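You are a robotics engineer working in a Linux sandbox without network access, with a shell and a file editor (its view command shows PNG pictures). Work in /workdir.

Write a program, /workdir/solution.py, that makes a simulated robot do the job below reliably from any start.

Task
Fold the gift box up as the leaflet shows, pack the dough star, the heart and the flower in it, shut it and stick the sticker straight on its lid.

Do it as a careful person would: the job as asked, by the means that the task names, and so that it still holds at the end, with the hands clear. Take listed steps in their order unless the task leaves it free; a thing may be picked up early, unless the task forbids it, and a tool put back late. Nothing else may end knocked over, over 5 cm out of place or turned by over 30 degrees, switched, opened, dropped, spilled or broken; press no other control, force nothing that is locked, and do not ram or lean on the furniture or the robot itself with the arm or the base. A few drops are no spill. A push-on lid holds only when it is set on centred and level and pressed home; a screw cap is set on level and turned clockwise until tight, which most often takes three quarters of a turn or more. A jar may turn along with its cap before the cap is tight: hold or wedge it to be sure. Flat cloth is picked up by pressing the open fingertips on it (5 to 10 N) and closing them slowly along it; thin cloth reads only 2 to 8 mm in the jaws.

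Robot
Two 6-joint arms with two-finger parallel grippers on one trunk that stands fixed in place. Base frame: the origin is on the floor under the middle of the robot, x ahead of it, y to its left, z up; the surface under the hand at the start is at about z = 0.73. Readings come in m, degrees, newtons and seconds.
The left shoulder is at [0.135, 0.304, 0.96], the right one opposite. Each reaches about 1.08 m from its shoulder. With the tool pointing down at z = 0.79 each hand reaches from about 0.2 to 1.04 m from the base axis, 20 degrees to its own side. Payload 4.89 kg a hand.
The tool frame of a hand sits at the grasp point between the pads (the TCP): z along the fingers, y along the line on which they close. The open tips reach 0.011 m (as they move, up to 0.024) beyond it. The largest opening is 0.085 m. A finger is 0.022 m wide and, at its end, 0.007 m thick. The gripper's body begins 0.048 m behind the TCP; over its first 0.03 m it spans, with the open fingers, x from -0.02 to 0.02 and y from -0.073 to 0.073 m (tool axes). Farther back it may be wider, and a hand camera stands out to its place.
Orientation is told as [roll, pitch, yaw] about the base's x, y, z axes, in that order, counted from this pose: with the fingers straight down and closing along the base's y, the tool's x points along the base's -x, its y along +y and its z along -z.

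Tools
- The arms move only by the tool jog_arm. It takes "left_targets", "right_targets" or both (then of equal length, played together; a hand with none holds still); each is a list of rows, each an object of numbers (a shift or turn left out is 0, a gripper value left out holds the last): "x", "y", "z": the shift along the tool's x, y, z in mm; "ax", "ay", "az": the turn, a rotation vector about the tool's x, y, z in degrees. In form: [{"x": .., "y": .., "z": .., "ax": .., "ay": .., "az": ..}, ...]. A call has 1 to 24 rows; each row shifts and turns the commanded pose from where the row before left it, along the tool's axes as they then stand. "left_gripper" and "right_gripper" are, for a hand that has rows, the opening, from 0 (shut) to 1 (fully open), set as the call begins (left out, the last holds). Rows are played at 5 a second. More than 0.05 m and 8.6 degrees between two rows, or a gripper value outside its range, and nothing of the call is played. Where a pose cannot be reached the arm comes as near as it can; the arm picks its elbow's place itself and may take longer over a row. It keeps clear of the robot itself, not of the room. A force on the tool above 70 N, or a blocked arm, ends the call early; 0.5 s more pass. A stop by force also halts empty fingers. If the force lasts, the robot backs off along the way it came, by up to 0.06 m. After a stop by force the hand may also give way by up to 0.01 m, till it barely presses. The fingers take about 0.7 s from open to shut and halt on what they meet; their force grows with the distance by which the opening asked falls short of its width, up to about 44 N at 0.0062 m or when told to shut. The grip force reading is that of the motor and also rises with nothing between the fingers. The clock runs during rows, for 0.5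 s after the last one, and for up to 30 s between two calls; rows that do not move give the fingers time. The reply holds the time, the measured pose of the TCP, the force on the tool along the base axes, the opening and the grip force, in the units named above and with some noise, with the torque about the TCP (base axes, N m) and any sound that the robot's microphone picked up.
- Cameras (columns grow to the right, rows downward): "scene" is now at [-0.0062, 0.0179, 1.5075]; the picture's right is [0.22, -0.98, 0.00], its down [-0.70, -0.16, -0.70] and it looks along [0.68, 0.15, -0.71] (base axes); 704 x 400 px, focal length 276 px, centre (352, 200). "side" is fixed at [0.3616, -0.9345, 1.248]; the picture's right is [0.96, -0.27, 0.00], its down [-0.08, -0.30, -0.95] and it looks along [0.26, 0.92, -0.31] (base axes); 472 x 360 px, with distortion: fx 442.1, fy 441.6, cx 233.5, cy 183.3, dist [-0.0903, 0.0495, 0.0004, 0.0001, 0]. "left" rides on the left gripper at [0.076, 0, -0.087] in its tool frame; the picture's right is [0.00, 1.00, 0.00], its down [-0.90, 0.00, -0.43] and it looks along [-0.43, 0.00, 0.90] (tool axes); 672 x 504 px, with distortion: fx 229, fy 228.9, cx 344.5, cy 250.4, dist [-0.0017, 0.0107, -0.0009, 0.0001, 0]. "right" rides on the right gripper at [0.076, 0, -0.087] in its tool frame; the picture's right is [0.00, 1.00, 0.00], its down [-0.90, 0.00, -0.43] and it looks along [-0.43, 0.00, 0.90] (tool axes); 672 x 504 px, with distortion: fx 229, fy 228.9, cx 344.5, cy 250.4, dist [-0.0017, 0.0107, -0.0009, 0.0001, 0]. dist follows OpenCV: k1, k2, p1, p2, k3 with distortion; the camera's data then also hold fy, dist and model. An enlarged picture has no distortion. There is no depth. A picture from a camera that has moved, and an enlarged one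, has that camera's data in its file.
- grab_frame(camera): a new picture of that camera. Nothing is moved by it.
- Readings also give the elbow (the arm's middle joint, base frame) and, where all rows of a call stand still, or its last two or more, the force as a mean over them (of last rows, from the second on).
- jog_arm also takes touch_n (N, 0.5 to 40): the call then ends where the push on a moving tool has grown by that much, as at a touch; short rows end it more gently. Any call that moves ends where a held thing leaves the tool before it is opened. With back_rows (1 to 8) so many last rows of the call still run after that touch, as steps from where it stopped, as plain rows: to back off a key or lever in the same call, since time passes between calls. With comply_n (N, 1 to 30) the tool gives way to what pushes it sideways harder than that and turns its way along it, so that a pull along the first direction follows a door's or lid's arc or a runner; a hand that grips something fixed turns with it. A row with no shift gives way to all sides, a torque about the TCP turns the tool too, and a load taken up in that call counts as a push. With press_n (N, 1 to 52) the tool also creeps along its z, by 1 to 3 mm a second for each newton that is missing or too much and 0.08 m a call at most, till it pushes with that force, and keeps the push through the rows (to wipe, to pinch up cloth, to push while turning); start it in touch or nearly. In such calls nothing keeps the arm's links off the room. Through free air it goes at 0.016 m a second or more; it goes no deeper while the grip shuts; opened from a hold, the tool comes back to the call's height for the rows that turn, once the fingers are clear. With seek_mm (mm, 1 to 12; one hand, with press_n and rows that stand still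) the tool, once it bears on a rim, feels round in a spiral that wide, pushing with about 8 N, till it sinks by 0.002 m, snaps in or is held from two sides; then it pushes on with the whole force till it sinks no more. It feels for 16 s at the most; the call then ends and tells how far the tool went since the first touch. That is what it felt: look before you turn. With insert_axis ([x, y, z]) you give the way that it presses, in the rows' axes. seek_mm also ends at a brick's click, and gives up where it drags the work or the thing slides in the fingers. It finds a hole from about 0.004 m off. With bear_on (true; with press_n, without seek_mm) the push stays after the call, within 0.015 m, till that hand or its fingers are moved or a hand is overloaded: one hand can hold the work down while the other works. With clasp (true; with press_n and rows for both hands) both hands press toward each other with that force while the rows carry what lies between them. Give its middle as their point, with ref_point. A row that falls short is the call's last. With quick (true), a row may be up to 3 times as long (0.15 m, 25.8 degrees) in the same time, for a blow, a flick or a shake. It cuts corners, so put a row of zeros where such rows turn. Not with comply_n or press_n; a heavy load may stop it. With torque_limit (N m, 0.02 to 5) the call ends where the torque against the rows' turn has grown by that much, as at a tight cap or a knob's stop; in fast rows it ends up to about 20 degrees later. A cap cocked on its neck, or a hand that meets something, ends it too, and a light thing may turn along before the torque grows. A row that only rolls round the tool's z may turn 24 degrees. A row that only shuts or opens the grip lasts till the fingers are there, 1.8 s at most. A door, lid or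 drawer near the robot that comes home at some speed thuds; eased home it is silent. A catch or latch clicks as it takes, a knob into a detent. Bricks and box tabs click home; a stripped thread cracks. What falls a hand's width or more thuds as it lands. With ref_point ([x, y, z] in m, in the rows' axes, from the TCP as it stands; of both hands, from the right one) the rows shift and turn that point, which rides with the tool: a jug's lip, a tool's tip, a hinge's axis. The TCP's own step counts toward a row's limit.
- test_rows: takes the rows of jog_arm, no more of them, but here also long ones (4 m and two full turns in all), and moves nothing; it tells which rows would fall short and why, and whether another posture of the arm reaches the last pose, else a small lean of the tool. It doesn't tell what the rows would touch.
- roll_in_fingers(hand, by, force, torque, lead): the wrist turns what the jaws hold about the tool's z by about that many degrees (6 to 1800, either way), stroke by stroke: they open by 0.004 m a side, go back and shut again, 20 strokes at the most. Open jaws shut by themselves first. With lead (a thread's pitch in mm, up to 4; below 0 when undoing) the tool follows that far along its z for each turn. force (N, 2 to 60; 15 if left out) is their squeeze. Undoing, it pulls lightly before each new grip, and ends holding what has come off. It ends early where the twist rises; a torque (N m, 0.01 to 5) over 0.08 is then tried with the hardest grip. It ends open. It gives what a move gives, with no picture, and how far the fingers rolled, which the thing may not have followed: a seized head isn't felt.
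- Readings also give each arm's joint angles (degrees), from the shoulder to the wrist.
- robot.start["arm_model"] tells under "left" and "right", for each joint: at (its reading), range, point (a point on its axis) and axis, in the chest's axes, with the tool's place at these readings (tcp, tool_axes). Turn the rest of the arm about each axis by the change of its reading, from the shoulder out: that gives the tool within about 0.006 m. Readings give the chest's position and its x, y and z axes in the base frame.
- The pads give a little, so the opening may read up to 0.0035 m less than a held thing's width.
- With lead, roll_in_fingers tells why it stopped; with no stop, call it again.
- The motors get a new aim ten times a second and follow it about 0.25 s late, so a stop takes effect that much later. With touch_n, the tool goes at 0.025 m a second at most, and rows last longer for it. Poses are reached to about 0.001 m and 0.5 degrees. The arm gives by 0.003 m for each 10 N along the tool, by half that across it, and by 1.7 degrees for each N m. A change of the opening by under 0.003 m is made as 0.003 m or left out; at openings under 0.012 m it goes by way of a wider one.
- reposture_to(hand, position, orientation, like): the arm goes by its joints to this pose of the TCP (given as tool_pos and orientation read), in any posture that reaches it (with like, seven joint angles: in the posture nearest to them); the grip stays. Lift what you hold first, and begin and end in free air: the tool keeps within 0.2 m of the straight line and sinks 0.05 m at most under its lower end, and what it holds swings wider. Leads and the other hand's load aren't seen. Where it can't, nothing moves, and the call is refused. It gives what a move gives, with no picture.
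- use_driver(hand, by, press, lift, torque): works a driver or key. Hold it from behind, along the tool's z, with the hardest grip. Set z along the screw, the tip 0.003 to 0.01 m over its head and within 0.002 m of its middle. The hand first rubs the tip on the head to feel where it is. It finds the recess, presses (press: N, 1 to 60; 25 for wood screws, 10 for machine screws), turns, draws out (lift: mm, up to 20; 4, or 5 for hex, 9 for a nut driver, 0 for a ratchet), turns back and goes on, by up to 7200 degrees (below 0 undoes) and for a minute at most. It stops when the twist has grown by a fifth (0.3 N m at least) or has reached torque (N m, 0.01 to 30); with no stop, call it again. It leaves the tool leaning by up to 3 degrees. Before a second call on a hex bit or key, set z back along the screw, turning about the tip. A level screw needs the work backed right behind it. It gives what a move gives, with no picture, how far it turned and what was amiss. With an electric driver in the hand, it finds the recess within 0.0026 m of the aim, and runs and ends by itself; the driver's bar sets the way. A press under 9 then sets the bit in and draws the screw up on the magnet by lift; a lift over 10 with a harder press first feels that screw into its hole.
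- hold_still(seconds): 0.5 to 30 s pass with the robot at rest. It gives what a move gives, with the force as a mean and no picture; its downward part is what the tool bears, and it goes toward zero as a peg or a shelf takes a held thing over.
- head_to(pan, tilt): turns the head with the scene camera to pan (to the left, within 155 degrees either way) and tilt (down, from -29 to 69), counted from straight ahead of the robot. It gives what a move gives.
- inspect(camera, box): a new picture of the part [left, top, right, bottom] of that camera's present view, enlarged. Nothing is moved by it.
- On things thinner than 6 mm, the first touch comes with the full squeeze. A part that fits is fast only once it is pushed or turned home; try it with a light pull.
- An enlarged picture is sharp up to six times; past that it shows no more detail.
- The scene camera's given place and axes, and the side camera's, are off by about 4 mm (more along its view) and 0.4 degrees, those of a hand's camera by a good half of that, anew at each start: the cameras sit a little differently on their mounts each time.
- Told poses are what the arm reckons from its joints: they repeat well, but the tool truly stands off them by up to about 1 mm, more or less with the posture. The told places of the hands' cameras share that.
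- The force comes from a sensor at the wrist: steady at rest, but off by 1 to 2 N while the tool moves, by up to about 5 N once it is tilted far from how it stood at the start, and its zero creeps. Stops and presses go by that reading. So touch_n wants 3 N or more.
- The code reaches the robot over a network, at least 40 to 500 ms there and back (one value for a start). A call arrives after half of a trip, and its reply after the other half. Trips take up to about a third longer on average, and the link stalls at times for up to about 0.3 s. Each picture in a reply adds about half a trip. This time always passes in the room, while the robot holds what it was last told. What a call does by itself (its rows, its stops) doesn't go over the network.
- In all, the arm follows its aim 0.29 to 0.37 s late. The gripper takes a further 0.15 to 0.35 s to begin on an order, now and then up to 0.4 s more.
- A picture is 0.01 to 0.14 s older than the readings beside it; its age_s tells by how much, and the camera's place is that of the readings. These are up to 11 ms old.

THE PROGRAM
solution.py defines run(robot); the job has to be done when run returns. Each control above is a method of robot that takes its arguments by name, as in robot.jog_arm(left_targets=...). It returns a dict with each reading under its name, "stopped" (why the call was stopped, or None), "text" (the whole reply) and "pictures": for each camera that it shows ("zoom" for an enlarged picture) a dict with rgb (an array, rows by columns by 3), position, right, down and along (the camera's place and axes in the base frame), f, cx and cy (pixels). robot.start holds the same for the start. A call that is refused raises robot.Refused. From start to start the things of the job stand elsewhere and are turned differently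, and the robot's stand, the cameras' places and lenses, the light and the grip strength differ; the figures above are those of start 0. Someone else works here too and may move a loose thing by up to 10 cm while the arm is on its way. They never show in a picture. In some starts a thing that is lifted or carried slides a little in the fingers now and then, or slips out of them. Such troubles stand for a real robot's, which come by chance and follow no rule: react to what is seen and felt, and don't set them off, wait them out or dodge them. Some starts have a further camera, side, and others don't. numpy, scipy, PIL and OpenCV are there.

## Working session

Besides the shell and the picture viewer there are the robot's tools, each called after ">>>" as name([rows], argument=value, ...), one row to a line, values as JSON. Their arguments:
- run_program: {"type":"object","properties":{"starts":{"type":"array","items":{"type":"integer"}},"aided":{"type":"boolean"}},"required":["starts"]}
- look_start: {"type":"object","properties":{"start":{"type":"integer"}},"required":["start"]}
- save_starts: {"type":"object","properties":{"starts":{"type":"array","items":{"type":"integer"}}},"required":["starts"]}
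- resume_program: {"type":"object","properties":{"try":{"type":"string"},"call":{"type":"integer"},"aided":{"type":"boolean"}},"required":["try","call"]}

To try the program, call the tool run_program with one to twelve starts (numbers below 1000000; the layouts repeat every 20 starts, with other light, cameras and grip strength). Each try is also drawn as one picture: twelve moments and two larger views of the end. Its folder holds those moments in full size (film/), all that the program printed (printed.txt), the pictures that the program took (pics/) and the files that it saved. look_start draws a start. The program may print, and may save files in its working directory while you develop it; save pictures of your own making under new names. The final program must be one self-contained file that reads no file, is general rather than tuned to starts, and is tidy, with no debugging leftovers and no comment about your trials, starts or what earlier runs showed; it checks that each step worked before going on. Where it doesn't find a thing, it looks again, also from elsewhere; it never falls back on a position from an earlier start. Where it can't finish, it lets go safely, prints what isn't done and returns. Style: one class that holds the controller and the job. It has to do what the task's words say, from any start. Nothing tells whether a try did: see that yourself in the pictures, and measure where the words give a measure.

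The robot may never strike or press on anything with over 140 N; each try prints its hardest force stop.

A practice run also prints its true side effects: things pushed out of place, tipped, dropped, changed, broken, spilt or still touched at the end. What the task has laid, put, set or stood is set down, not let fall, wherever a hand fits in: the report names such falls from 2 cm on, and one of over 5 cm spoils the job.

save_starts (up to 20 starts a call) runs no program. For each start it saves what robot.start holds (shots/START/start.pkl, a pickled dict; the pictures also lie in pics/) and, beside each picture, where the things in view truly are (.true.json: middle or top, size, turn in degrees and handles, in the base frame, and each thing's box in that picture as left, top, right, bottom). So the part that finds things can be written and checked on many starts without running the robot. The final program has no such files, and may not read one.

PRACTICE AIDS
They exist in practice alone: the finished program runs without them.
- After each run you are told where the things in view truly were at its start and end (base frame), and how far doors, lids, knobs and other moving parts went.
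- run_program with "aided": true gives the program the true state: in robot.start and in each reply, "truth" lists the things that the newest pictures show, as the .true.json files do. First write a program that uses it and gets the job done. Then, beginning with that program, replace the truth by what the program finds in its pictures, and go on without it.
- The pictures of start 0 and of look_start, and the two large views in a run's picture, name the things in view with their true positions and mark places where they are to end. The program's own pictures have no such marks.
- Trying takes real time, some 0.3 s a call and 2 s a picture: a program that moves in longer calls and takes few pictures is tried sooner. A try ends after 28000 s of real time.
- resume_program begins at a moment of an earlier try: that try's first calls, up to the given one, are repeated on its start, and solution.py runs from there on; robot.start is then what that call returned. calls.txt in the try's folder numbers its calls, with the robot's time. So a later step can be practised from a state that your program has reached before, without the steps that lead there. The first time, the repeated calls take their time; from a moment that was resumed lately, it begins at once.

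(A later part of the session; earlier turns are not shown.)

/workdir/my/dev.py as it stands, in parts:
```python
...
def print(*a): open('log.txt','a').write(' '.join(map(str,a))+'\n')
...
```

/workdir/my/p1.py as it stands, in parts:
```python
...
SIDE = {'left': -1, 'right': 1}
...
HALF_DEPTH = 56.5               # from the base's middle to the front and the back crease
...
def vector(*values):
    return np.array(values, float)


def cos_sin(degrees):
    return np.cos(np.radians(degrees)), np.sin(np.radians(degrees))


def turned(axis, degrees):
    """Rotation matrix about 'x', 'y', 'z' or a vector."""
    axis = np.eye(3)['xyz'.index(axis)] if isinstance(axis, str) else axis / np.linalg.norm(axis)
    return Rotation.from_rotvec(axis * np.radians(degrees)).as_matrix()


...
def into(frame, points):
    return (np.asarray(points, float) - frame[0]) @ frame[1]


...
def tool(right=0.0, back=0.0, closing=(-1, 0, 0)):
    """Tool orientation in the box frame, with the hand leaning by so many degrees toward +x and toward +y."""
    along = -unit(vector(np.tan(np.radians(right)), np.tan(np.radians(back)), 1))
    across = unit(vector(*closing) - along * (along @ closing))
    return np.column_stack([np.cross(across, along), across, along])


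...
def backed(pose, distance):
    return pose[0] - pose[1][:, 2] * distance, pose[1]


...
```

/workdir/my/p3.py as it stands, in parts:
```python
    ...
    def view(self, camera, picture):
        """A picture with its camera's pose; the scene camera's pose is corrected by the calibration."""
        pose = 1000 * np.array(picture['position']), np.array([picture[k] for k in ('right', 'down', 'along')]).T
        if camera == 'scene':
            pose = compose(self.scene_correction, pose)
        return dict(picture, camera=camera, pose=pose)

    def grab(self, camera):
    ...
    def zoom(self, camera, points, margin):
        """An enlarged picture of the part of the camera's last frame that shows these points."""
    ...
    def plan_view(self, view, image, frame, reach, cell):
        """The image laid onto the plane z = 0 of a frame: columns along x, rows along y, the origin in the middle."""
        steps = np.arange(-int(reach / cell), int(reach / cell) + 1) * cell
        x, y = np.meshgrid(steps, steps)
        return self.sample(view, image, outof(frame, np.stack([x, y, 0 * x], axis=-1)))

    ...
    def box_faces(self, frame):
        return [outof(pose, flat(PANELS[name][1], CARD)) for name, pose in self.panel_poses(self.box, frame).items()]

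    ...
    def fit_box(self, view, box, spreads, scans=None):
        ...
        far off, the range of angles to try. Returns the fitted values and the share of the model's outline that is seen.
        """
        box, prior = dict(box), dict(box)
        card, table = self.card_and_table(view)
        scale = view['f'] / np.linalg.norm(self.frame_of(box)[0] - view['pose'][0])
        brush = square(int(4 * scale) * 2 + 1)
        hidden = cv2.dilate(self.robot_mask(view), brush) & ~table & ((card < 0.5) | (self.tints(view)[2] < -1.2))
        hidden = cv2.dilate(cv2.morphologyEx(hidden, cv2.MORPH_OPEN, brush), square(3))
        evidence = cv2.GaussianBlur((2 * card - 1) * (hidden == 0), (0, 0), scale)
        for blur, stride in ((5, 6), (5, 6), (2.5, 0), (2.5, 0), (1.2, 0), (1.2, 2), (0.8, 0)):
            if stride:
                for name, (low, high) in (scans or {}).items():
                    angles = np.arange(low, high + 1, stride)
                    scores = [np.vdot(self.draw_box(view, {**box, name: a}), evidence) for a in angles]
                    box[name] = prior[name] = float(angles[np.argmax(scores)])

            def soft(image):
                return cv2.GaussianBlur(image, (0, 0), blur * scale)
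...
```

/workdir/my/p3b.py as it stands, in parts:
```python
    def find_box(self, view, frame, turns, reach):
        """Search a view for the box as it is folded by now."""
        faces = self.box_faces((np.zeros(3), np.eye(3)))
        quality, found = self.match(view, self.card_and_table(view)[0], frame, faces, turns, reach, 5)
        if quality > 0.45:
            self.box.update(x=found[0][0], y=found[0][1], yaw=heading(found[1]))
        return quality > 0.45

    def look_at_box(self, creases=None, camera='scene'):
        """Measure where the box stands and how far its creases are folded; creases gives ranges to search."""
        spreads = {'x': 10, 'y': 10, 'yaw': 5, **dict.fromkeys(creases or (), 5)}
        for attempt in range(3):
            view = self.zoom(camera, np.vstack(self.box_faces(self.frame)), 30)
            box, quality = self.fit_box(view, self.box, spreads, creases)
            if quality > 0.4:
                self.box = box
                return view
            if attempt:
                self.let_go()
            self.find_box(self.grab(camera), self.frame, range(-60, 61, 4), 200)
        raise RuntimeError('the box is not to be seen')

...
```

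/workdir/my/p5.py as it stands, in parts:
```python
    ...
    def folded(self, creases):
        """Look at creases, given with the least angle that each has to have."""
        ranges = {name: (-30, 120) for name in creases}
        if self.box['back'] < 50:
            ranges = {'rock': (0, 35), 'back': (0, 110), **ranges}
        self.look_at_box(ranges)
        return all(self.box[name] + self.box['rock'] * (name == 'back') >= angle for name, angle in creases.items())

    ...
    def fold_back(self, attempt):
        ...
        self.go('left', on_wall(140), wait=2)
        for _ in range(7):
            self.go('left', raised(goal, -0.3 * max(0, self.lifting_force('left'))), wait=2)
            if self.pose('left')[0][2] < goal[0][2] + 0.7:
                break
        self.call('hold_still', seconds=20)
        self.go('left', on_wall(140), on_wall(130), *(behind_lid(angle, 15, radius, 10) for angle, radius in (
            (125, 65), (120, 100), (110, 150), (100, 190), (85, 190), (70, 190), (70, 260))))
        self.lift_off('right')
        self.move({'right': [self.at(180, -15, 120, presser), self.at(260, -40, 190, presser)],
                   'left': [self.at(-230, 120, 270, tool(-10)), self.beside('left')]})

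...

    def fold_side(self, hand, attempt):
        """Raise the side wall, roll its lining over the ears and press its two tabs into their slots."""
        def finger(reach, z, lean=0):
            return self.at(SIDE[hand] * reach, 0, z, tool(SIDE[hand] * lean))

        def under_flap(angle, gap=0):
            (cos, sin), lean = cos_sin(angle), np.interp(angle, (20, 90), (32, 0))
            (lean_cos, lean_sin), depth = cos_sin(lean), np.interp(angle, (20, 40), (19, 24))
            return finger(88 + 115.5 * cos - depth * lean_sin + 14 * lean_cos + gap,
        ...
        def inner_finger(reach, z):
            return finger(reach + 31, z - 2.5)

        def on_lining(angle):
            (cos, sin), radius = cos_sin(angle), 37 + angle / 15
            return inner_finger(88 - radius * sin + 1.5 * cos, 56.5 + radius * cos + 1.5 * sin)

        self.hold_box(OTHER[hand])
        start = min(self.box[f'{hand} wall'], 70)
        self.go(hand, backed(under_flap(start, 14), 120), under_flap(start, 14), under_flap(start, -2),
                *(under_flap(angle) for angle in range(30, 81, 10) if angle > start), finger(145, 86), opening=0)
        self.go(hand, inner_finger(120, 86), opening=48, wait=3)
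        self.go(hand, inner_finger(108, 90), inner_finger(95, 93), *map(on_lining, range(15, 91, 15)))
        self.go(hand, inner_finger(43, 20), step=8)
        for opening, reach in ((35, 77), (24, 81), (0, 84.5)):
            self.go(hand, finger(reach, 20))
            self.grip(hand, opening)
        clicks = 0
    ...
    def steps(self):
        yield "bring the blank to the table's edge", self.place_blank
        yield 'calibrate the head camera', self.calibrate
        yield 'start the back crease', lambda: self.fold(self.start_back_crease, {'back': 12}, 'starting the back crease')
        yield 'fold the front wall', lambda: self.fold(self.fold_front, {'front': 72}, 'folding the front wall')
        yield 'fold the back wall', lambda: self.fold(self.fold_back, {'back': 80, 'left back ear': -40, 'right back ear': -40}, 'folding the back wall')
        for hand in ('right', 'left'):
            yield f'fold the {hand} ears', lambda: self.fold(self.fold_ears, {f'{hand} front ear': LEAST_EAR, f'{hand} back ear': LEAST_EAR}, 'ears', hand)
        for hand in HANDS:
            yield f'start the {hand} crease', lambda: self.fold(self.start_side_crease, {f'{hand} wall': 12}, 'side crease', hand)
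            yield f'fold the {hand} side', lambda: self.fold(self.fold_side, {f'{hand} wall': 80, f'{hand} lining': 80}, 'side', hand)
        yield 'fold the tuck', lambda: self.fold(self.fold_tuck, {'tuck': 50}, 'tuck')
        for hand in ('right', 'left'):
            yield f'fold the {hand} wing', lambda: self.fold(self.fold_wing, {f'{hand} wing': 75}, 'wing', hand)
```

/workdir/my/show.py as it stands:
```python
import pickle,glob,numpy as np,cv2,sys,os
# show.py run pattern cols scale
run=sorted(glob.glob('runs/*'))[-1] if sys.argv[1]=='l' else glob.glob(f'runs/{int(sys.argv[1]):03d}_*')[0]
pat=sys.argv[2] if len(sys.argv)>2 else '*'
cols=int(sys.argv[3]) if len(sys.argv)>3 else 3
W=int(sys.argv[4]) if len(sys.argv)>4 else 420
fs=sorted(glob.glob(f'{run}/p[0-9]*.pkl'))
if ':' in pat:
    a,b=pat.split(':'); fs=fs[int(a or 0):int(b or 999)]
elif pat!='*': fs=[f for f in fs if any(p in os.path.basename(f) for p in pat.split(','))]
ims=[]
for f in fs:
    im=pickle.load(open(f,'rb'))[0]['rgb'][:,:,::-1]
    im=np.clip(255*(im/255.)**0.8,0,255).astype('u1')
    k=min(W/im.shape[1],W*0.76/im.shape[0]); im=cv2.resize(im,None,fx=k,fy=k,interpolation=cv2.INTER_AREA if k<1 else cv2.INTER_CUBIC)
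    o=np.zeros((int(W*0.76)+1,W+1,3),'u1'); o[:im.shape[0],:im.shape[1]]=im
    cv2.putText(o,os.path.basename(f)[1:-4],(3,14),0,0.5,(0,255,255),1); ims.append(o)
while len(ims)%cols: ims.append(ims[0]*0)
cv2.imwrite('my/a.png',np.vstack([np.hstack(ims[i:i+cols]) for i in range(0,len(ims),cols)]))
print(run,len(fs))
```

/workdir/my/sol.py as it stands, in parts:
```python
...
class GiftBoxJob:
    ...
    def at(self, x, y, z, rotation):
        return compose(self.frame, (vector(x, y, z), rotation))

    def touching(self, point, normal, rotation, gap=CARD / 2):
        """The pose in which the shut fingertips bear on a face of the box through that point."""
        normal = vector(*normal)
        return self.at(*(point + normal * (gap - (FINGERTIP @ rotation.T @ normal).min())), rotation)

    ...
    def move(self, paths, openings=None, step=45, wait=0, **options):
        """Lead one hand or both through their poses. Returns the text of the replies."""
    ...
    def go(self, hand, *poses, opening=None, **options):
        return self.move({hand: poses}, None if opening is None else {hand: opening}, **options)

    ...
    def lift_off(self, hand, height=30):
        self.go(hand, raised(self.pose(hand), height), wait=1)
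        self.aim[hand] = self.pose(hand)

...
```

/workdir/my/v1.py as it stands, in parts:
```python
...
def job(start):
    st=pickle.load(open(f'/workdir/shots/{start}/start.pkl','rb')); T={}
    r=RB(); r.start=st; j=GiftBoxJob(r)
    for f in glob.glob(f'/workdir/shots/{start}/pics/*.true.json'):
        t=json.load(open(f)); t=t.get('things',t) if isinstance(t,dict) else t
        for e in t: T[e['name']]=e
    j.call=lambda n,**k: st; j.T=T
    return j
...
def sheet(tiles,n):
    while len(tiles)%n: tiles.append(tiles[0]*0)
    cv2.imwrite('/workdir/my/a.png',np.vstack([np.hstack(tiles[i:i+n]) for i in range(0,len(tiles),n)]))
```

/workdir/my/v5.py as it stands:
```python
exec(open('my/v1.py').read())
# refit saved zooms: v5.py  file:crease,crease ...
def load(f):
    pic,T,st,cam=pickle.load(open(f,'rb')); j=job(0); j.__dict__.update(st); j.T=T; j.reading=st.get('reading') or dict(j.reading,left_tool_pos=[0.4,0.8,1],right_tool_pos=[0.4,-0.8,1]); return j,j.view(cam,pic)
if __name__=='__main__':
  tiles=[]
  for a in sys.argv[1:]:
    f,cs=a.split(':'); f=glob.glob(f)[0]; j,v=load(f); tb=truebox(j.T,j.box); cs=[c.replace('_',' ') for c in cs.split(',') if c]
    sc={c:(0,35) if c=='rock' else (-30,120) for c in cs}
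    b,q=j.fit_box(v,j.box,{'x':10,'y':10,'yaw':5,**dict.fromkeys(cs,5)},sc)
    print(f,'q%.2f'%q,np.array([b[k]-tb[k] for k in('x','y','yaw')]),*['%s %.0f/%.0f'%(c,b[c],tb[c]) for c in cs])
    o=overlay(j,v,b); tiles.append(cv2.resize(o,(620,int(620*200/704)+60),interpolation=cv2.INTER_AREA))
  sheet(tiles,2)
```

View /workdir/my/a.png

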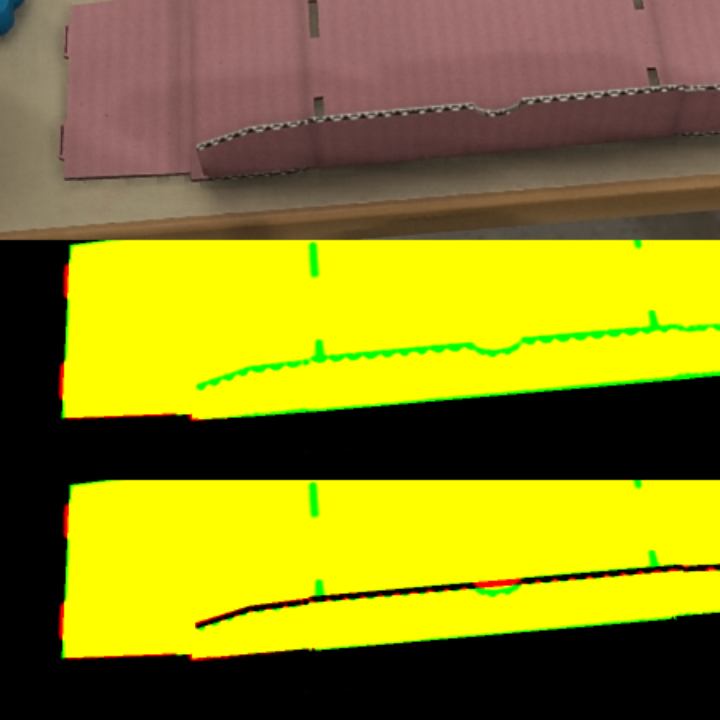

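```bash
cd /workdir && python3 - <<'E'
s=open('my/p3.py').read()
s=s.replace('''        evidence = cv2.GaussianBlur((2 * card - 1) * (hidden == 0), (0, 0), scale)
''','''        cut_edges = cv2.morphologyEx(card, cv2.MORPH_BLACKHAT, brush)
        evidence = cv2.GaussianBlur((2 * card - 1 - 3 * cut_edges) * (hidden == 0), (0, 0), scale)
''')
open('my/p3.py','w').write(s)
s=open('my/p5.py').read()
s=s.replace("""        self.lift_off('right')
        self.move({'right': [self.at(180""","""        self.box['back'] = 85.0
        self.lift_off('right')
        self.move({'right': [self.at(180""")
s=s.replace("        if self.box['back'] < 50:\n","        if self.box['back'] < 50 or 'back' in creases:\n").replace("{'rock': (0, 35), 'back': (0, 110), **ranges}","{'rock': (0, 35), **ranges, 'back': (0, 110)}")
open('my/p5.py','w').write(s)
E
python3 my/v5.py 'runs/042_start0/p015*:rock,back,front' 'runs/042_start12/p019*:rock,back,front' 'runs/042_start11/p013*:rock,back,front' 'runs/042_start12/p021*:back,left_back_ear,right_back_ear'; my/mk last=11
```

```text
runs/042_start0/p015_fronwall.pkl q0.83 [-3.2 -0.1 -0.2] rock 19/1 back -1/19 front 80/82
runs/042_start12/p019_fronwall.pkl q0.81 [-0.8 -0.3 -0.2] rock 1/21 back 19/20 front 78/80
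runs/042_start11/p013_fronwall.pkl q0.76 [-0.5 -0.1 -0.4] rock 6/20 back 20/20 front 49/82
runs/042_start12/p021_backwall.pkl q0.83 [-0.2 -0.2 -0.1] back 88/87 left back ear -13/-24 right back ear -12/-11
```

>>> run_program(starts=[11,12,10], aided=true)

```text
start 11: the program ran to its end; ended at 251 s after 106 calls; force stops 0; side effects: none; picture: runs/043_start11/film.png
truly, at the start (base frame, m): gift box middle [0.529, 0.006, 0.731], turned -147.0 degrees; dough star middle [0.695, 0.384, 0.739], turned -159.0 degrees; gift box inside top [0.531, 0.003, 0.733], turned -147.0 degrees; heart middle [0.437, 0.209, 0.739], turned -143.0 degrees; flower middle [0.577, 0.302, 0.739], turned 152.0 degrees; sticker middle [0.535, -0.294, 0.805], turned -125.0 degrees; dough bead middle [0.56, 0.485, 0.748], turned 90.0 degrees; tail knob middle [0.66, 0.485, 0.747], turned -90.0 degrees; leg piece middle [0.479, 0.499, 0.735], turned 25.0 degrees; dough bead middle [0.48, 0.6, 0.748], turned 90.0 degrees; gift box back wall middle [0.575, -0.065, 0.731], turned to -0.0 degrees (shut 90.0, open 0.0); gift box lid middle [0.619, -0.134, 0.731], turned to -0.0 degrees (shut 90.0, open 0.0); gift box right back ear middle [0.482, -0.123, 0.731], turned to 0.0 degrees (shut 90.0, open 0.0); gift box right lid wing middle [0.538, -0.187, 0.731], turned to 0.0 degrees (shut 90.0, open 0.0); gift box right outer wall middle [0.431, -0.057, 0.731], turned to -0.0 degrees (shut 90.0, open 0.0); gift box left back ear middle [0.666, -0.004, 0.731], turned to 0.0 degrees (shut 90.0, open 0.0)
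truly, at the end (base frame, m): gift box middle [0.448, -0.014, 0.731], turned -89.0 degrees; dough star middle [0.695, 0.384, 0.739], turned -159.0 degrees; gift box inside top [0.452, -0.014, 0.733], turned -89.0 degrees; heart middle [0.438, 0.219, 0.739], turned -152.0 degrees; flower middle [0.577, 0.302, 0.739], turned 152.0 degrees; sticker middle [0.535, -0.294, 0.805], turned -125.0 degrees; dough bead middle [0.48, 0.6, 0.748], turned 90.0 degrees; yellow two-by-three brick middle [0.479, -0.547, 0.742], turned 90.0 degrees; white two-by-two brick middle [0.543, -0.541, 0.742], turned 90.0 degrees; dough bead middle [0.47, 0.69, 0.748], turned 90.0 degrees; black round brick middle [0.468, -0.489, 0.742], turned 90.0 degrees; leg piece middle [0.479, 0.499, 0.735], turned 25.0 degrees; dough bead middle [0.56, 0.485, 0.748], turned 90.0 degrees; yellow two-by-four brick middle [0.543, -0.465, 0.742], turned -92.0 degrees; red two-by-three brick middle [0.604, -0.516, 0.742], turned 90.0 degrees; black round brick middle [0.467, -0.437, 0.742], turned -92.0 degrees
truly, parts that move: gift box back wall turns from 90 (shut) to 0 (open) degrees: -0 at the start, -0 to 148 on the way, 79.5 at the end; gift box lid turns from 90 (shut) to 0 (open) degrees: -0 at the start, -0.2 to 8.9 on the way, 0.7 at the end; gift box right back ear turns from 90 (shut) to 0 (open) degrees: 0 at the start, -27.8 to 163.5 on the way, 91.9 at the end; gift box right lid wing turns from 90 (shut) to 0 (open) degrees: 0 at the start, 0 to 1.7 on the way, 1.7 at the end; gift box right outer wall turns from 90 (shut) to 0 (open) degrees: -0 at the start, -0.2 to 1.1 on the way, 0 at the end; gift box left back ear turns from 90 (shut) to 0 (open) degrees: 0 at the start, -27.8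 to 0.4 on the way, -13.2 at the end; gift box left front ear turns from 90 (shut) to 0 (open) degrees: -0 at the start, -5.4 to 0.1 on the way, -0.9 at the end; gift box front wall turns from 90 (shut) to 0 (open) degrees: 0 at the start, 0 to 137.3 on the way, 81.9 at the end

start 12: the program ran to its end; ended at 270 s after 117 calls; force stops 0; side effects: none; picture: runs/043_start12/film.png
truly, at the start (base frame, m): gift box middle [0.632, -0.092, 0.731], turned 54.0 degrees; dough star middle [0.821, 0.26, 0.739], turned 106.0 degrees; gift box inside top [0.628, -0.09, 0.733], turned 54.0 degrees; heart middle [0.667, 0.266, 0.739], turned -159.0 degrees; flower middle [0.598, 0.192, 0.739], turned 103.0 degrees; sticker middle [0.622, -0.387, 0.805], turned -59.0 degrees; sticker feeder middle [0.673, -0.356, 0.767], turned -59.0 degrees; gift box left inner wall middle [0.526, -0.235, 0.731], turned to 0.0 degrees (shut 90.0, open 0.0); gift box left wall top middle [0.544, -0.21, 0.731], turned to 0.0 degrees (shut 90.0, open 0.0); gift box left front ear middle [0.633, -0.229, 0.731], turned to -0.0 degrees (shut 90.0, open 0.0); gift box left outer wall middle [0.563, -0.185, 0.731], turned to -0.0 degrees (shut 90.0, open 0.0); gift box left back ear middle [0.5, -0.131, 0.731], turned to 0.0 degrees (shut 90.0, open 0.0); dough bead middle [0.66, 0.435, 0.748], turned 90.0 degrees; black round brick middle [0.567, -0.487, 0.742], turned -92.0 degrees; gift box front wall middle [0.699, -0.142, 0.731], turned to 0.0 degrees (shut 90.0, open 0.0); leg piece middle [0.579, 0.449, 0.735], turned 25.0 degrees
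truly, at the end (base frame, m): gift box middle [0.547, -0.038, 0.731], turned -90.0 degrees; dough star middle [0.821, 0.26, 0.739], turned 106.0 degrees; gift box inside top [0.551, -0.038, 0.733], turned -90.0 degrees; heart middle [0.667, 0.266, 0.739], turned -159.0 degrees; flower middle [0.598, 0.192, 0.739], turned 103.0 degrees; sticker middle [0.622, -0.387, 0.805], turned -59.0 degrees; dough bead middle [0.58, 0.55, 0.748], turned 90.0 degrees; dough bead middle [0.57, 0.64, 0.748], turned 90.0 degrees; black round brick middle [0.568, -0.539, 0.742], turned 90.0 degrees; yellow two-by-three brick middle [0.579, -0.597, 0.742], turned 90.0 degrees; black round brick middle [0.567, -0.487, 0.742], turned -92.0 degrees; white two-by-two brick middle [0.643, -0.591, 0.742], turned 90.0 degrees; yellow two-by-four brick middle [0.643, -0.515, 0.742], turned -92.0 degrees; leg piece middle [0.579, 0.449, 0.735], turned 25.0 degrees; leg piece middle [0.579, 0.742, 0.735], turned -20.0 degrees; dough bead middle [0.66, 0.435, 0.748], turned 90.0 degrees
truly, parts that move: gift box left inner wall turns from 90 (shut) to 0 (open) degrees: 0 at the start, 0 to 0 on the way, -0 at the end; gift box left wall top turns from 90 (shut) to 0 (open) degrees: 0 at the start, 0 to 0.5 on the way, 0.4 at the end; gift box left front ear turns from 90 (shut) to 0 (open) degrees: -0 at the start, -3.1 to 0.7 on the way, -1.1 at the end; gift box left outer wall turns from 90 (shut) to 0 (open) degrees: -0 at the start, -0 to 2.9 on the way, 0 at the end; gift box left back ear turns from 90 (shut) to 0 (open) degrees: 0 at the start, -27.8 to 0.5 on the way, -13.2 at the end; gift box front wall turns from 90 (shut) to 0 (open) degrees: 0 at the start, 0 to 136.1 on the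 way, 79.4 at the end; gift box lid turns from 90 (shut) to 0 (open) degrees: -0 at the start, -0.1 to 8.9 on the way, 0.8 at the end; gift box right lid wing turns from 90 (shut) to 0 (open) degrees: 0 at the start, 0 to 0.5 on the way, 0.4 at the end

start 10: the program ran to its end; ended at 179 s after 75 calls; force stops 0; side effects: none; picture: runs/043_start10/film.png
truly, at the start (base frame, m): gift box middle [0.664, 0.054, 0.731], turned -107.0 degrees; dough star middle [0.834, 0.434, 0.739], turned 124.0 degrees; gift box inside top [0.668, 0.053, 0.733], turned -107.0 degrees; heart middle [0.78, 0.271, 0.739], turned 62.0 degrees; flower middle [0.92, 0.309, 0.739], turned -65.0 degrees; sticker middle [0.738, -0.282, 0.805], turned -83.0 degrees; gift box right inner wall middle [0.611, -0.115, 0.731], turned to 0.0 degrees (shut 90.0, open 0.0); gift box right wall top middle [0.62, -0.086, 0.731], turned to 0.0 degrees (shut 90.0, open 0.0); gift box right outer wall middle [0.629, -0.057, 0.731], turned to -0.0 degrees (shut 90.0, open 0.0); gift box right front ear middle [0.552, -0.026, 0.731], turned to -0.0 degrees (shut 90.0, open 0.0); gift box right back ear middle [0.71, -0.076, 0.731], turned to 0.0 degrees (shut 90.0, open 0.0); dough bead middle [0.76, 0.535, 0.748], turned 90.0 degrees; leg piece middle [0.679, 0.549, 0.735], turned 25.0 degrees; gift box front wall middle [0.584, 0.079, 0.731], turned to 0.0 degrees (shut 90.0, open 0.0); gift box right lid wing middle [0.795, -0.089, 0.731], turned to 0.0 degrees (shut 90.0, open 0.0); gift box back wall middle [0.744, 0.029, 0.731], turned to -0.0 degrees (shut 90.0, open 0.0)
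truly, at the end (base frame, m): gift box middle [0.644, 0.042, 0.731], turned -90.0 degrees; dough star middle [0.834, 0.434, 0.739], turned 124.0 degrees; gift box inside top [0.648, 0.042, 0.733], turned -90.0 degrees; heart middle [0.78, 0.271, 0.739], turned 62.0 degrees; flower middle [0.92, 0.309, 0.739], turned -65.0 degrees; sticker middle [0.738, -0.282, 0.805], turned -83.0 degrees; dough bead middle [0.68, 0.65, 0.748], turned 90.0 degrees; leg piece middle [0.679, 0.549, 0.735], turned 25.0 degrees; yellow two-by-three brick middle [0.679, -0.497, 0.742], turned 90.0 degrees; black round brick middle [0.668, -0.439, 0.742], turned 90.0 degrees; dough bead middle [0.67, 0.74, 0.748], turned 90.0 degrees; black round brick middle [0.667, -0.386, 0.742], turned -92.0 degrees; dough bead middle [0.76, 0.535, 0.748], turned 90.0 degrees; white two-by-two brick middle [0.743, -0.49, 0.742], turned 90.0 degrees; yellow two-by-four brick middle [0.743, -0.415, 0.742], turned -92.0 degrees
truly, parts that move: gift box right inner wall turns from 90 (shut) to 0 (open) degrees: 0 at the start, 0 to 0.3 on the way, 0.2 at the end; gift box right wall top turns from 90 (shut) to 0 (open) degrees: 0 at the start, -0.3 to 2.3 on the way, 1.2 at the end; gift box right outer wall turns from 90 (shut) to 0 (open) degrees: -0 at the start, -0.2 to 1.1 on the way, 0 at the end; gift box right front ear turns from 90 (shut) to 0 (open) degrees: -0 at the start, -8.4 to 163.6 on the way, 90.6 at the end; gift box right back ear turns from 90 (shut) to 0 (open) degrees: 0 at the start, -27.6 to 161.1 on the way, 90.7 at the end; gift box front wall turns from 90 (shut) to 0 (open) degrees: 0 at the start, 0 to 138.8 on the way, 81.1 at the end; gift box right lid wing turns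 from 90 (shut) to 0 (open) degrees: 0 at the start, 0 to 0.2 on the way, 0.1 at the end; gift box back wall turns from 90 (shut) to 0 (open) degrees: -0 at the start, -0 to 147.4 on the way, 79.1 at the end
```

```bash
cd /workdir; my/l | grep -v '| $' | cut -c1-210
```

```text
== 043_start10
[0] bring the blank to the table's edge #0 t=0 
[1] calibrate the head camera #10 t=20 err(-1.6,-10.8,0.1)
[2] start the back crease #19 t=36 err(-0.9,0.9,0.1)
  look q0.79 mv(0.0,3.1,0.3) err(-0.9,2.8,-0.2) rock 21/nan back -0/20 | back=20
[3] fold the front wall #26 t=51 err(-0.9,2.8,-0.2)
  look q0.79 mv(0.5,-0.2,0.5) err(-0.4,1.0,0.4) rock 1/nan front 79/81 back 20/20 | front=81
[4] fold the back wall #36 t=78 err(-0.4,1.0,0.4)
   #51 fold_back:745 R(131.9,-14.6,28.2) F(-0.2,0.5,0.1) o33.9 stopped in row 2 (right hand): the held thing left the tool; the commanded pose is now the measured one 
  look q0.78 mv(0.3,1.4,-0.2) err(-0.7,0.6,-0.4) rock 0/nan back 89/88 Lbe -15/-28 Rbe -16/-13 | back=88 Lbe=-28 Rbe=-13
[5] fold the right ears #54 t=132 err(-0.7,0.6,-0.4)
FAILED the box is not to be seen
end #75 t=179 err(3.3,-0.4,-0.4)
== 043_start11
[0] bring the blank to the table's edge #0 t=0 
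[1] calibrate the head camera #31 t=66 err(-0.2,-2.7,-0.3)
[2] start the back crease #40 t=81 err(0.0,0.8,-0.4)
  look q0.83 mv(0.8,2.2,0.4) err(0.3,3.6,0.2) rock 21/nan back -0/20 | back=20
[3] fold the front wall #47 t=96 err(0.3,3.6,0.2)
  look q0.76 mv(0.1,0.0,0.4) err(0.2,0.5,-0.2) rock 6/nan front 48/80 back 20/20 | front=80
[4] fold the back wall #67 t=152 err(-0.1,0.5,-0.2)
   #82 fold_back:745 R(128.8,-15.3,28.9) F(-0.3,-0.3,-0.8) o34.0 stopped in row 2 (right hand): the held thing left the tool; the commanded pose is now the measured one 
  look q0.83 mv(0.3,1.0,-0.2) err(-0.4,-0.5,-0.0) rock -0/nan back 90/88 Lbe -15/-28 Rbe -15/-13 | back=88 Lbe=-28 Rbe=-13
[5] fold the right ears #85 t=205 err(-0.4,-0.5,-0.0)
FAILED the box is not to be seen
end #106 t=251 err(-0.4,-1.5,-0.0)
== 043_start12
[0] bring the blank to the table's edge #0 t=0 
[1] calibrate the head camera #52 t=110 err(-0.2,2.2,-0.1)
[2] start the back crease #61 t=126 err(-0.3,1.2,-0.0)
  look q0.80 mv(1.1,3.4,0.6) err(-0.3,2.9,0.4) rock 20/nan back -0/19 | back=19
[3] fold the front wall #68 t=142 err(-0.3,2.9,0.4)
  look q0.79 mv(0.4,-0.0,0.5) err(0.3,0.9,-0.1) rock 1/nan front 78/79 back 19/19 | front=79
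[4] fold the back wall #78 t=168 err(0.3,0.9,-0.1)
   #93 fold_back:745 R(129.1,-17.1,28.5) F(-1.0,1.1,-0.6) o34.0 stopped in row 2 (right hand): the held thing left the tool; the commanded pose is now the measured one 
  look q0.81 mv(0.1,0.6,0.2) err(0.2,0.2,-0.3) rock 0/nan back 90/88 Lbe -16/-28 Rbe -15/-13 | back=88 Lbe=-28 Rbe=-13
[5] fold the right ears #96 t=222 err(0.2,0.2,-0.3)
FAILED the box is not to be seen
end #117 t=270 err(3.2,-3.7,-1.3)
```

```bash
cd /workdir; ls runs/043_start10/p*.pkl | tail -8 | cut -c18- | paste -s; f=$(ls runs/043_start10/p*righears.pkl | head -1); g=$(ls runs/043_start12/p*righears.pkl | head -1); h=$(ls runs/043_start11/p*fronwall.pkl | head -1); python3 my/v5.py "$f:right_front_ear,right_back_ear" "$g:right_front_ear,right_back_ear" "$h:rock,front,back" "$(ls runs/043_start10/p*righears.pkl | tail -2 | head -1):right_front_ear,right_back_ear"
```

```text
p011_fronwall.pkl	p012_backwall.pkl	p013_righears.pkl	p014_righears.pkl	p015_righears.pkl	p016_righears.pkl	p017_righears.pkl	p018_righears.pkl
runs/043_start10/p013_righears.pkl q0.24 [ 2.5  0.1 -0.4] right front ear 89/91 right back ear 92/91
runs/043_start12/p025_righears.pkl q0.34 [1.  0.8 0.9] right front ear 90/91 right back ear 90/91
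runs/043_start11/p017_fronwall.pkl q0.76 [-0.5  0.1  0.2] rock 6/21 front 48/80 back 20/20
runs/043_start10/p017_righears.pkl q0.31 [ 1.2 -0.6 -0.5] right front ear 94/91 right back ear 92/91
```

View /workdir/my/a.png

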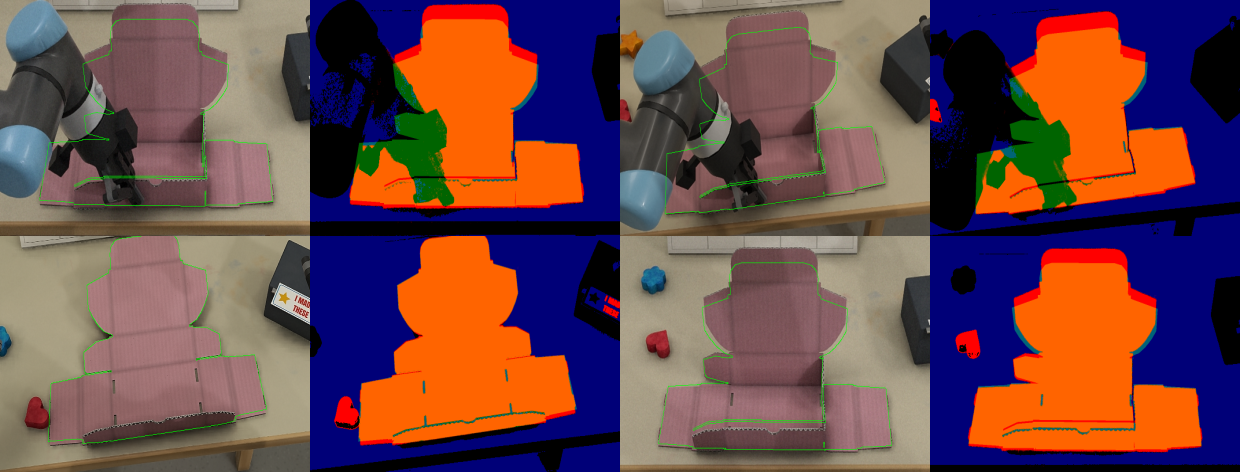

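```bash
cd /workdir && python3 - <<'E'
s=open('my/p3b.py').read()
a=s.index("    def look_at_box"); b=s.index("        for attempt in range(3):")
s=s[:a]+'''    def look_at_box(self, creases=()):
        """Measure where the box stands and how far its loose creases are folded; the named ones may be at any angle."""
        if min(self.box['left lining'], self.box['right lining']) > 45:
            loose = ['lid', 'tuck', 'left wing', 'right wing']
        else:
            loose = [name for name in ('front', 'back', 'left wall', 'right wall') if self.box[name] > 8]
        ranges = {name: (self.box[name] - 12, self.box[name] + 12) for name in loose}
        ranges.update({name: (0, 36) if name == 'rock' else (-30, 120) for name in creases})
        spreads = {'x': 10, 'y': 10, 'yaw': 5, **dict.fromkeys(ranges, 5)}
'''+s[b:]
s=s.replace("self.zoom(camera, np.vstack(self.box_faces(self.frame)), 30)","self.zoom('scene', np.vstack(self.box_faces(self.frame)), 30)").replace("spreads, creases)","spreads, ranges)").replace("self.find_box(self.grab(camera)","self.find_box(self.grab('scene')").replace("if quality > 0.4:\n                self.box = box","if quality > 0.5:\n                self.box = box")
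open('my/p3b.py','w').write(s)
s=open('my/p5.py').read()
a=s.index("        ranges = {name: (-30, 120)"); b=s.index("        return all(self.box[name]")
s=s[:a]+'''        rocking = self.box['back'] < 50
        self.box.update({name: angle + 8 for name, angle in creases.items()})
        self.look_at_box(['rock', 'back', *creases] if rocking else creases)
'''+s[b:]
s=s.replace("        self.box['back'] = 85.0\n","")
s=s.replace("'left back ear': -40, 'right back ear': -40}","'left back ear': -30, 'right back ear': -30}")
s=s.replace('''    def fold_side(self''','''    def right_back_wall(self, hand):
        """Folding its ears leaves the back wall leaning; a nudge behind the lid sets it upright."""
        def behind_lid(angle):
            cos, sin = cos_sin(angle)
            return self.touching(vector(SIDE[hand] * 30, HALF_DEPTH + 185 * cos, 185 * sin), (0, sin, -cos), tool(SIDE[hand] * 15, 25))

        start = self.box['back'] - 6
        self.go(hand, self.at(SIDE[hand] * 190, 110, 240, tool(SIDE[hand] * 15, 15)), backed(behind_lid(start), 50),
                *map(behind_lid, (start, 88, 96, 96, start)), backed(behind_lid(start), 50),
                self.at(SIDE[hand] * 210, 60, 230, tool(SIDE[hand] * 20)), opening=0)

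    def fold_side(self''')
s=s.replace("        start = min(self.box[f'{hand} wall'], 70)\n","        if self.box['back'] < 86:\n            self.right_back_wall(hand)\n        start = min(self.box[f'{hand} wall'], 70)\n")
open('my/p5.py','w').write(s)
E
my/mk from=43:5 last=14 v=8
```

```text
resume 043_start12 call 96
```

```bash
cd /workdir && sed -i "s/r,k=a\['from'\].split(':'); d=glob.glob(f'runs\/{int(r):03d}_\*')\[0\]/r,k=a['from'].split(':'); r,_,s=r.partition('_'); d=glob.glob(f'runs\/{int(r):03d}_*{\"start\"+s if s else \"\"}')[0]/" my/mk && my/mk last=14 && cat > my/v6.py <<'E'
exec(open('my/v1.py').read())
j=job(3); tiles=[]
for f,n in zip(sorted(glob.glob('runs/039*/p*.pkl')),('dough star','heart','flower')):
    pic,T,r=pickle.load(open(f,'rb')); v=j.view('left',pic); e=T[n]
    fr=(np.array(e['centre'])*1000+(0,0,9),turned('z',e['yaw']))
    im=j.plan_view(v,v['rgb'],fr,40,0.2)[::-1,:,::-1].copy()
    for k in range(0,401,50): cv2.line(im,(k,0),(k,400),(90,90,90)); cv2.line(im,(0,k),(400,k),(90,90,90))
    tiles.append(im); print(n,into(fr,v['pose'][0]),e['size'],pic['rgb'].shape)
sheet(tiles,3)
E
python3 my/v6.py
```

```text
dough star [ -35.2 -105.   157.8] [0.054, 0.051, 0.018] (506, 672, 3)
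heart [   0.2 -110.5  158.4] [0.05, 0.041, 0.018] (506, 672, 3)
flower [110.2  -0.5 158.7] [0.052, 0.047, 0.018] (506, 672, 3)
```

View /workdir/my/a.png

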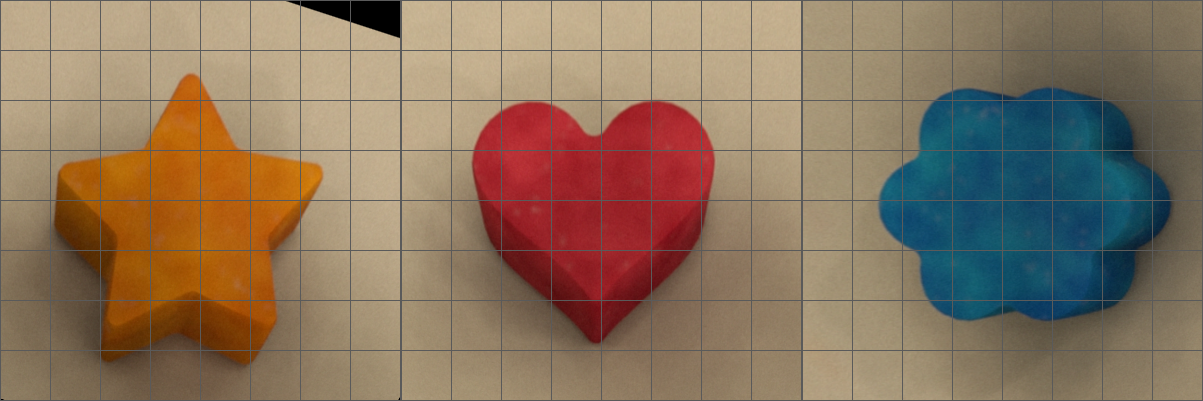

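```bash
cd /workdir && ls runs/036*/p*.pkl runs/037*/p*.pkl | cut -c6- | paste -s; python3 my/show.py 36 held,at 3 400; cp my/a.png my/b.png; python3 my/show.py 37 laid,away 3 400; python3 -c "
import cv2,numpy as np
cv2.imwrite('my/a.png',np.vstack([cv2.imread('my/b.png'),cv2.imread('my/a.png')]))"; cat runs/037*/log.txt | grep -E 'S\(' | cut -c1-90 | paste - - | head -8
```

```text
036_start3/p001_at.pkl	036_start3/p002_shut.pkl	036_start3/p003_peel.pkl	036_start3/p004_peel.pkl	036_start3/p005_held.pkl	036_start3/p006_held.pkl	037_start3/p001_laid.pkl	037_start3/p002_open.pkl	037_start3/p003_out.pkl	037_start3/p004_away.pkl	037_start3/p005_away.pkl
runs/036_start3 3
runs/037_start3 3
   S(17.2,6.4,78.0) yaw -88.0 tilt 43 z [0.792, 0.824] True	   S(17.2,6.4,72.0) yaw -88.0 tilt 39 z [0.787, 0.816] True
   S(17.2,4.4,68.0) yaw -88.0 tilt 25 z [0.787, 0.81] True	   S(17.1,3.4,65.0) yaw -88.0 tilt 14 z [0.787, 0.804] True
   S(17.1,1.4,64.0) yaw -88.0 tilt 10 z [0.787, 0.801] True	   S(17.1,1.4,64.0) yaw -88.0 tilt 13 z [0.787, 0.801] True
   S(17.0,-0.6,64.0) yaw -89.0 tilt 14 z [0.787, 0.801] True	   S(17.0,-0.6,62.0) yaw -89.0 tilt 11 z [0.787, 0.798] True
   S(17.0,-1.6,58.0) yaw -89.0 tilt 3 z [0.787, 0.79] True	   S(17.0,-1.6,58.0) yaw -89.0 tilt 2 z [0.787, 0.79] True
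   S(17.0,-1.6,56.0) yaw -89.0 tilt 1 z [0.785, 0.787] True	
```

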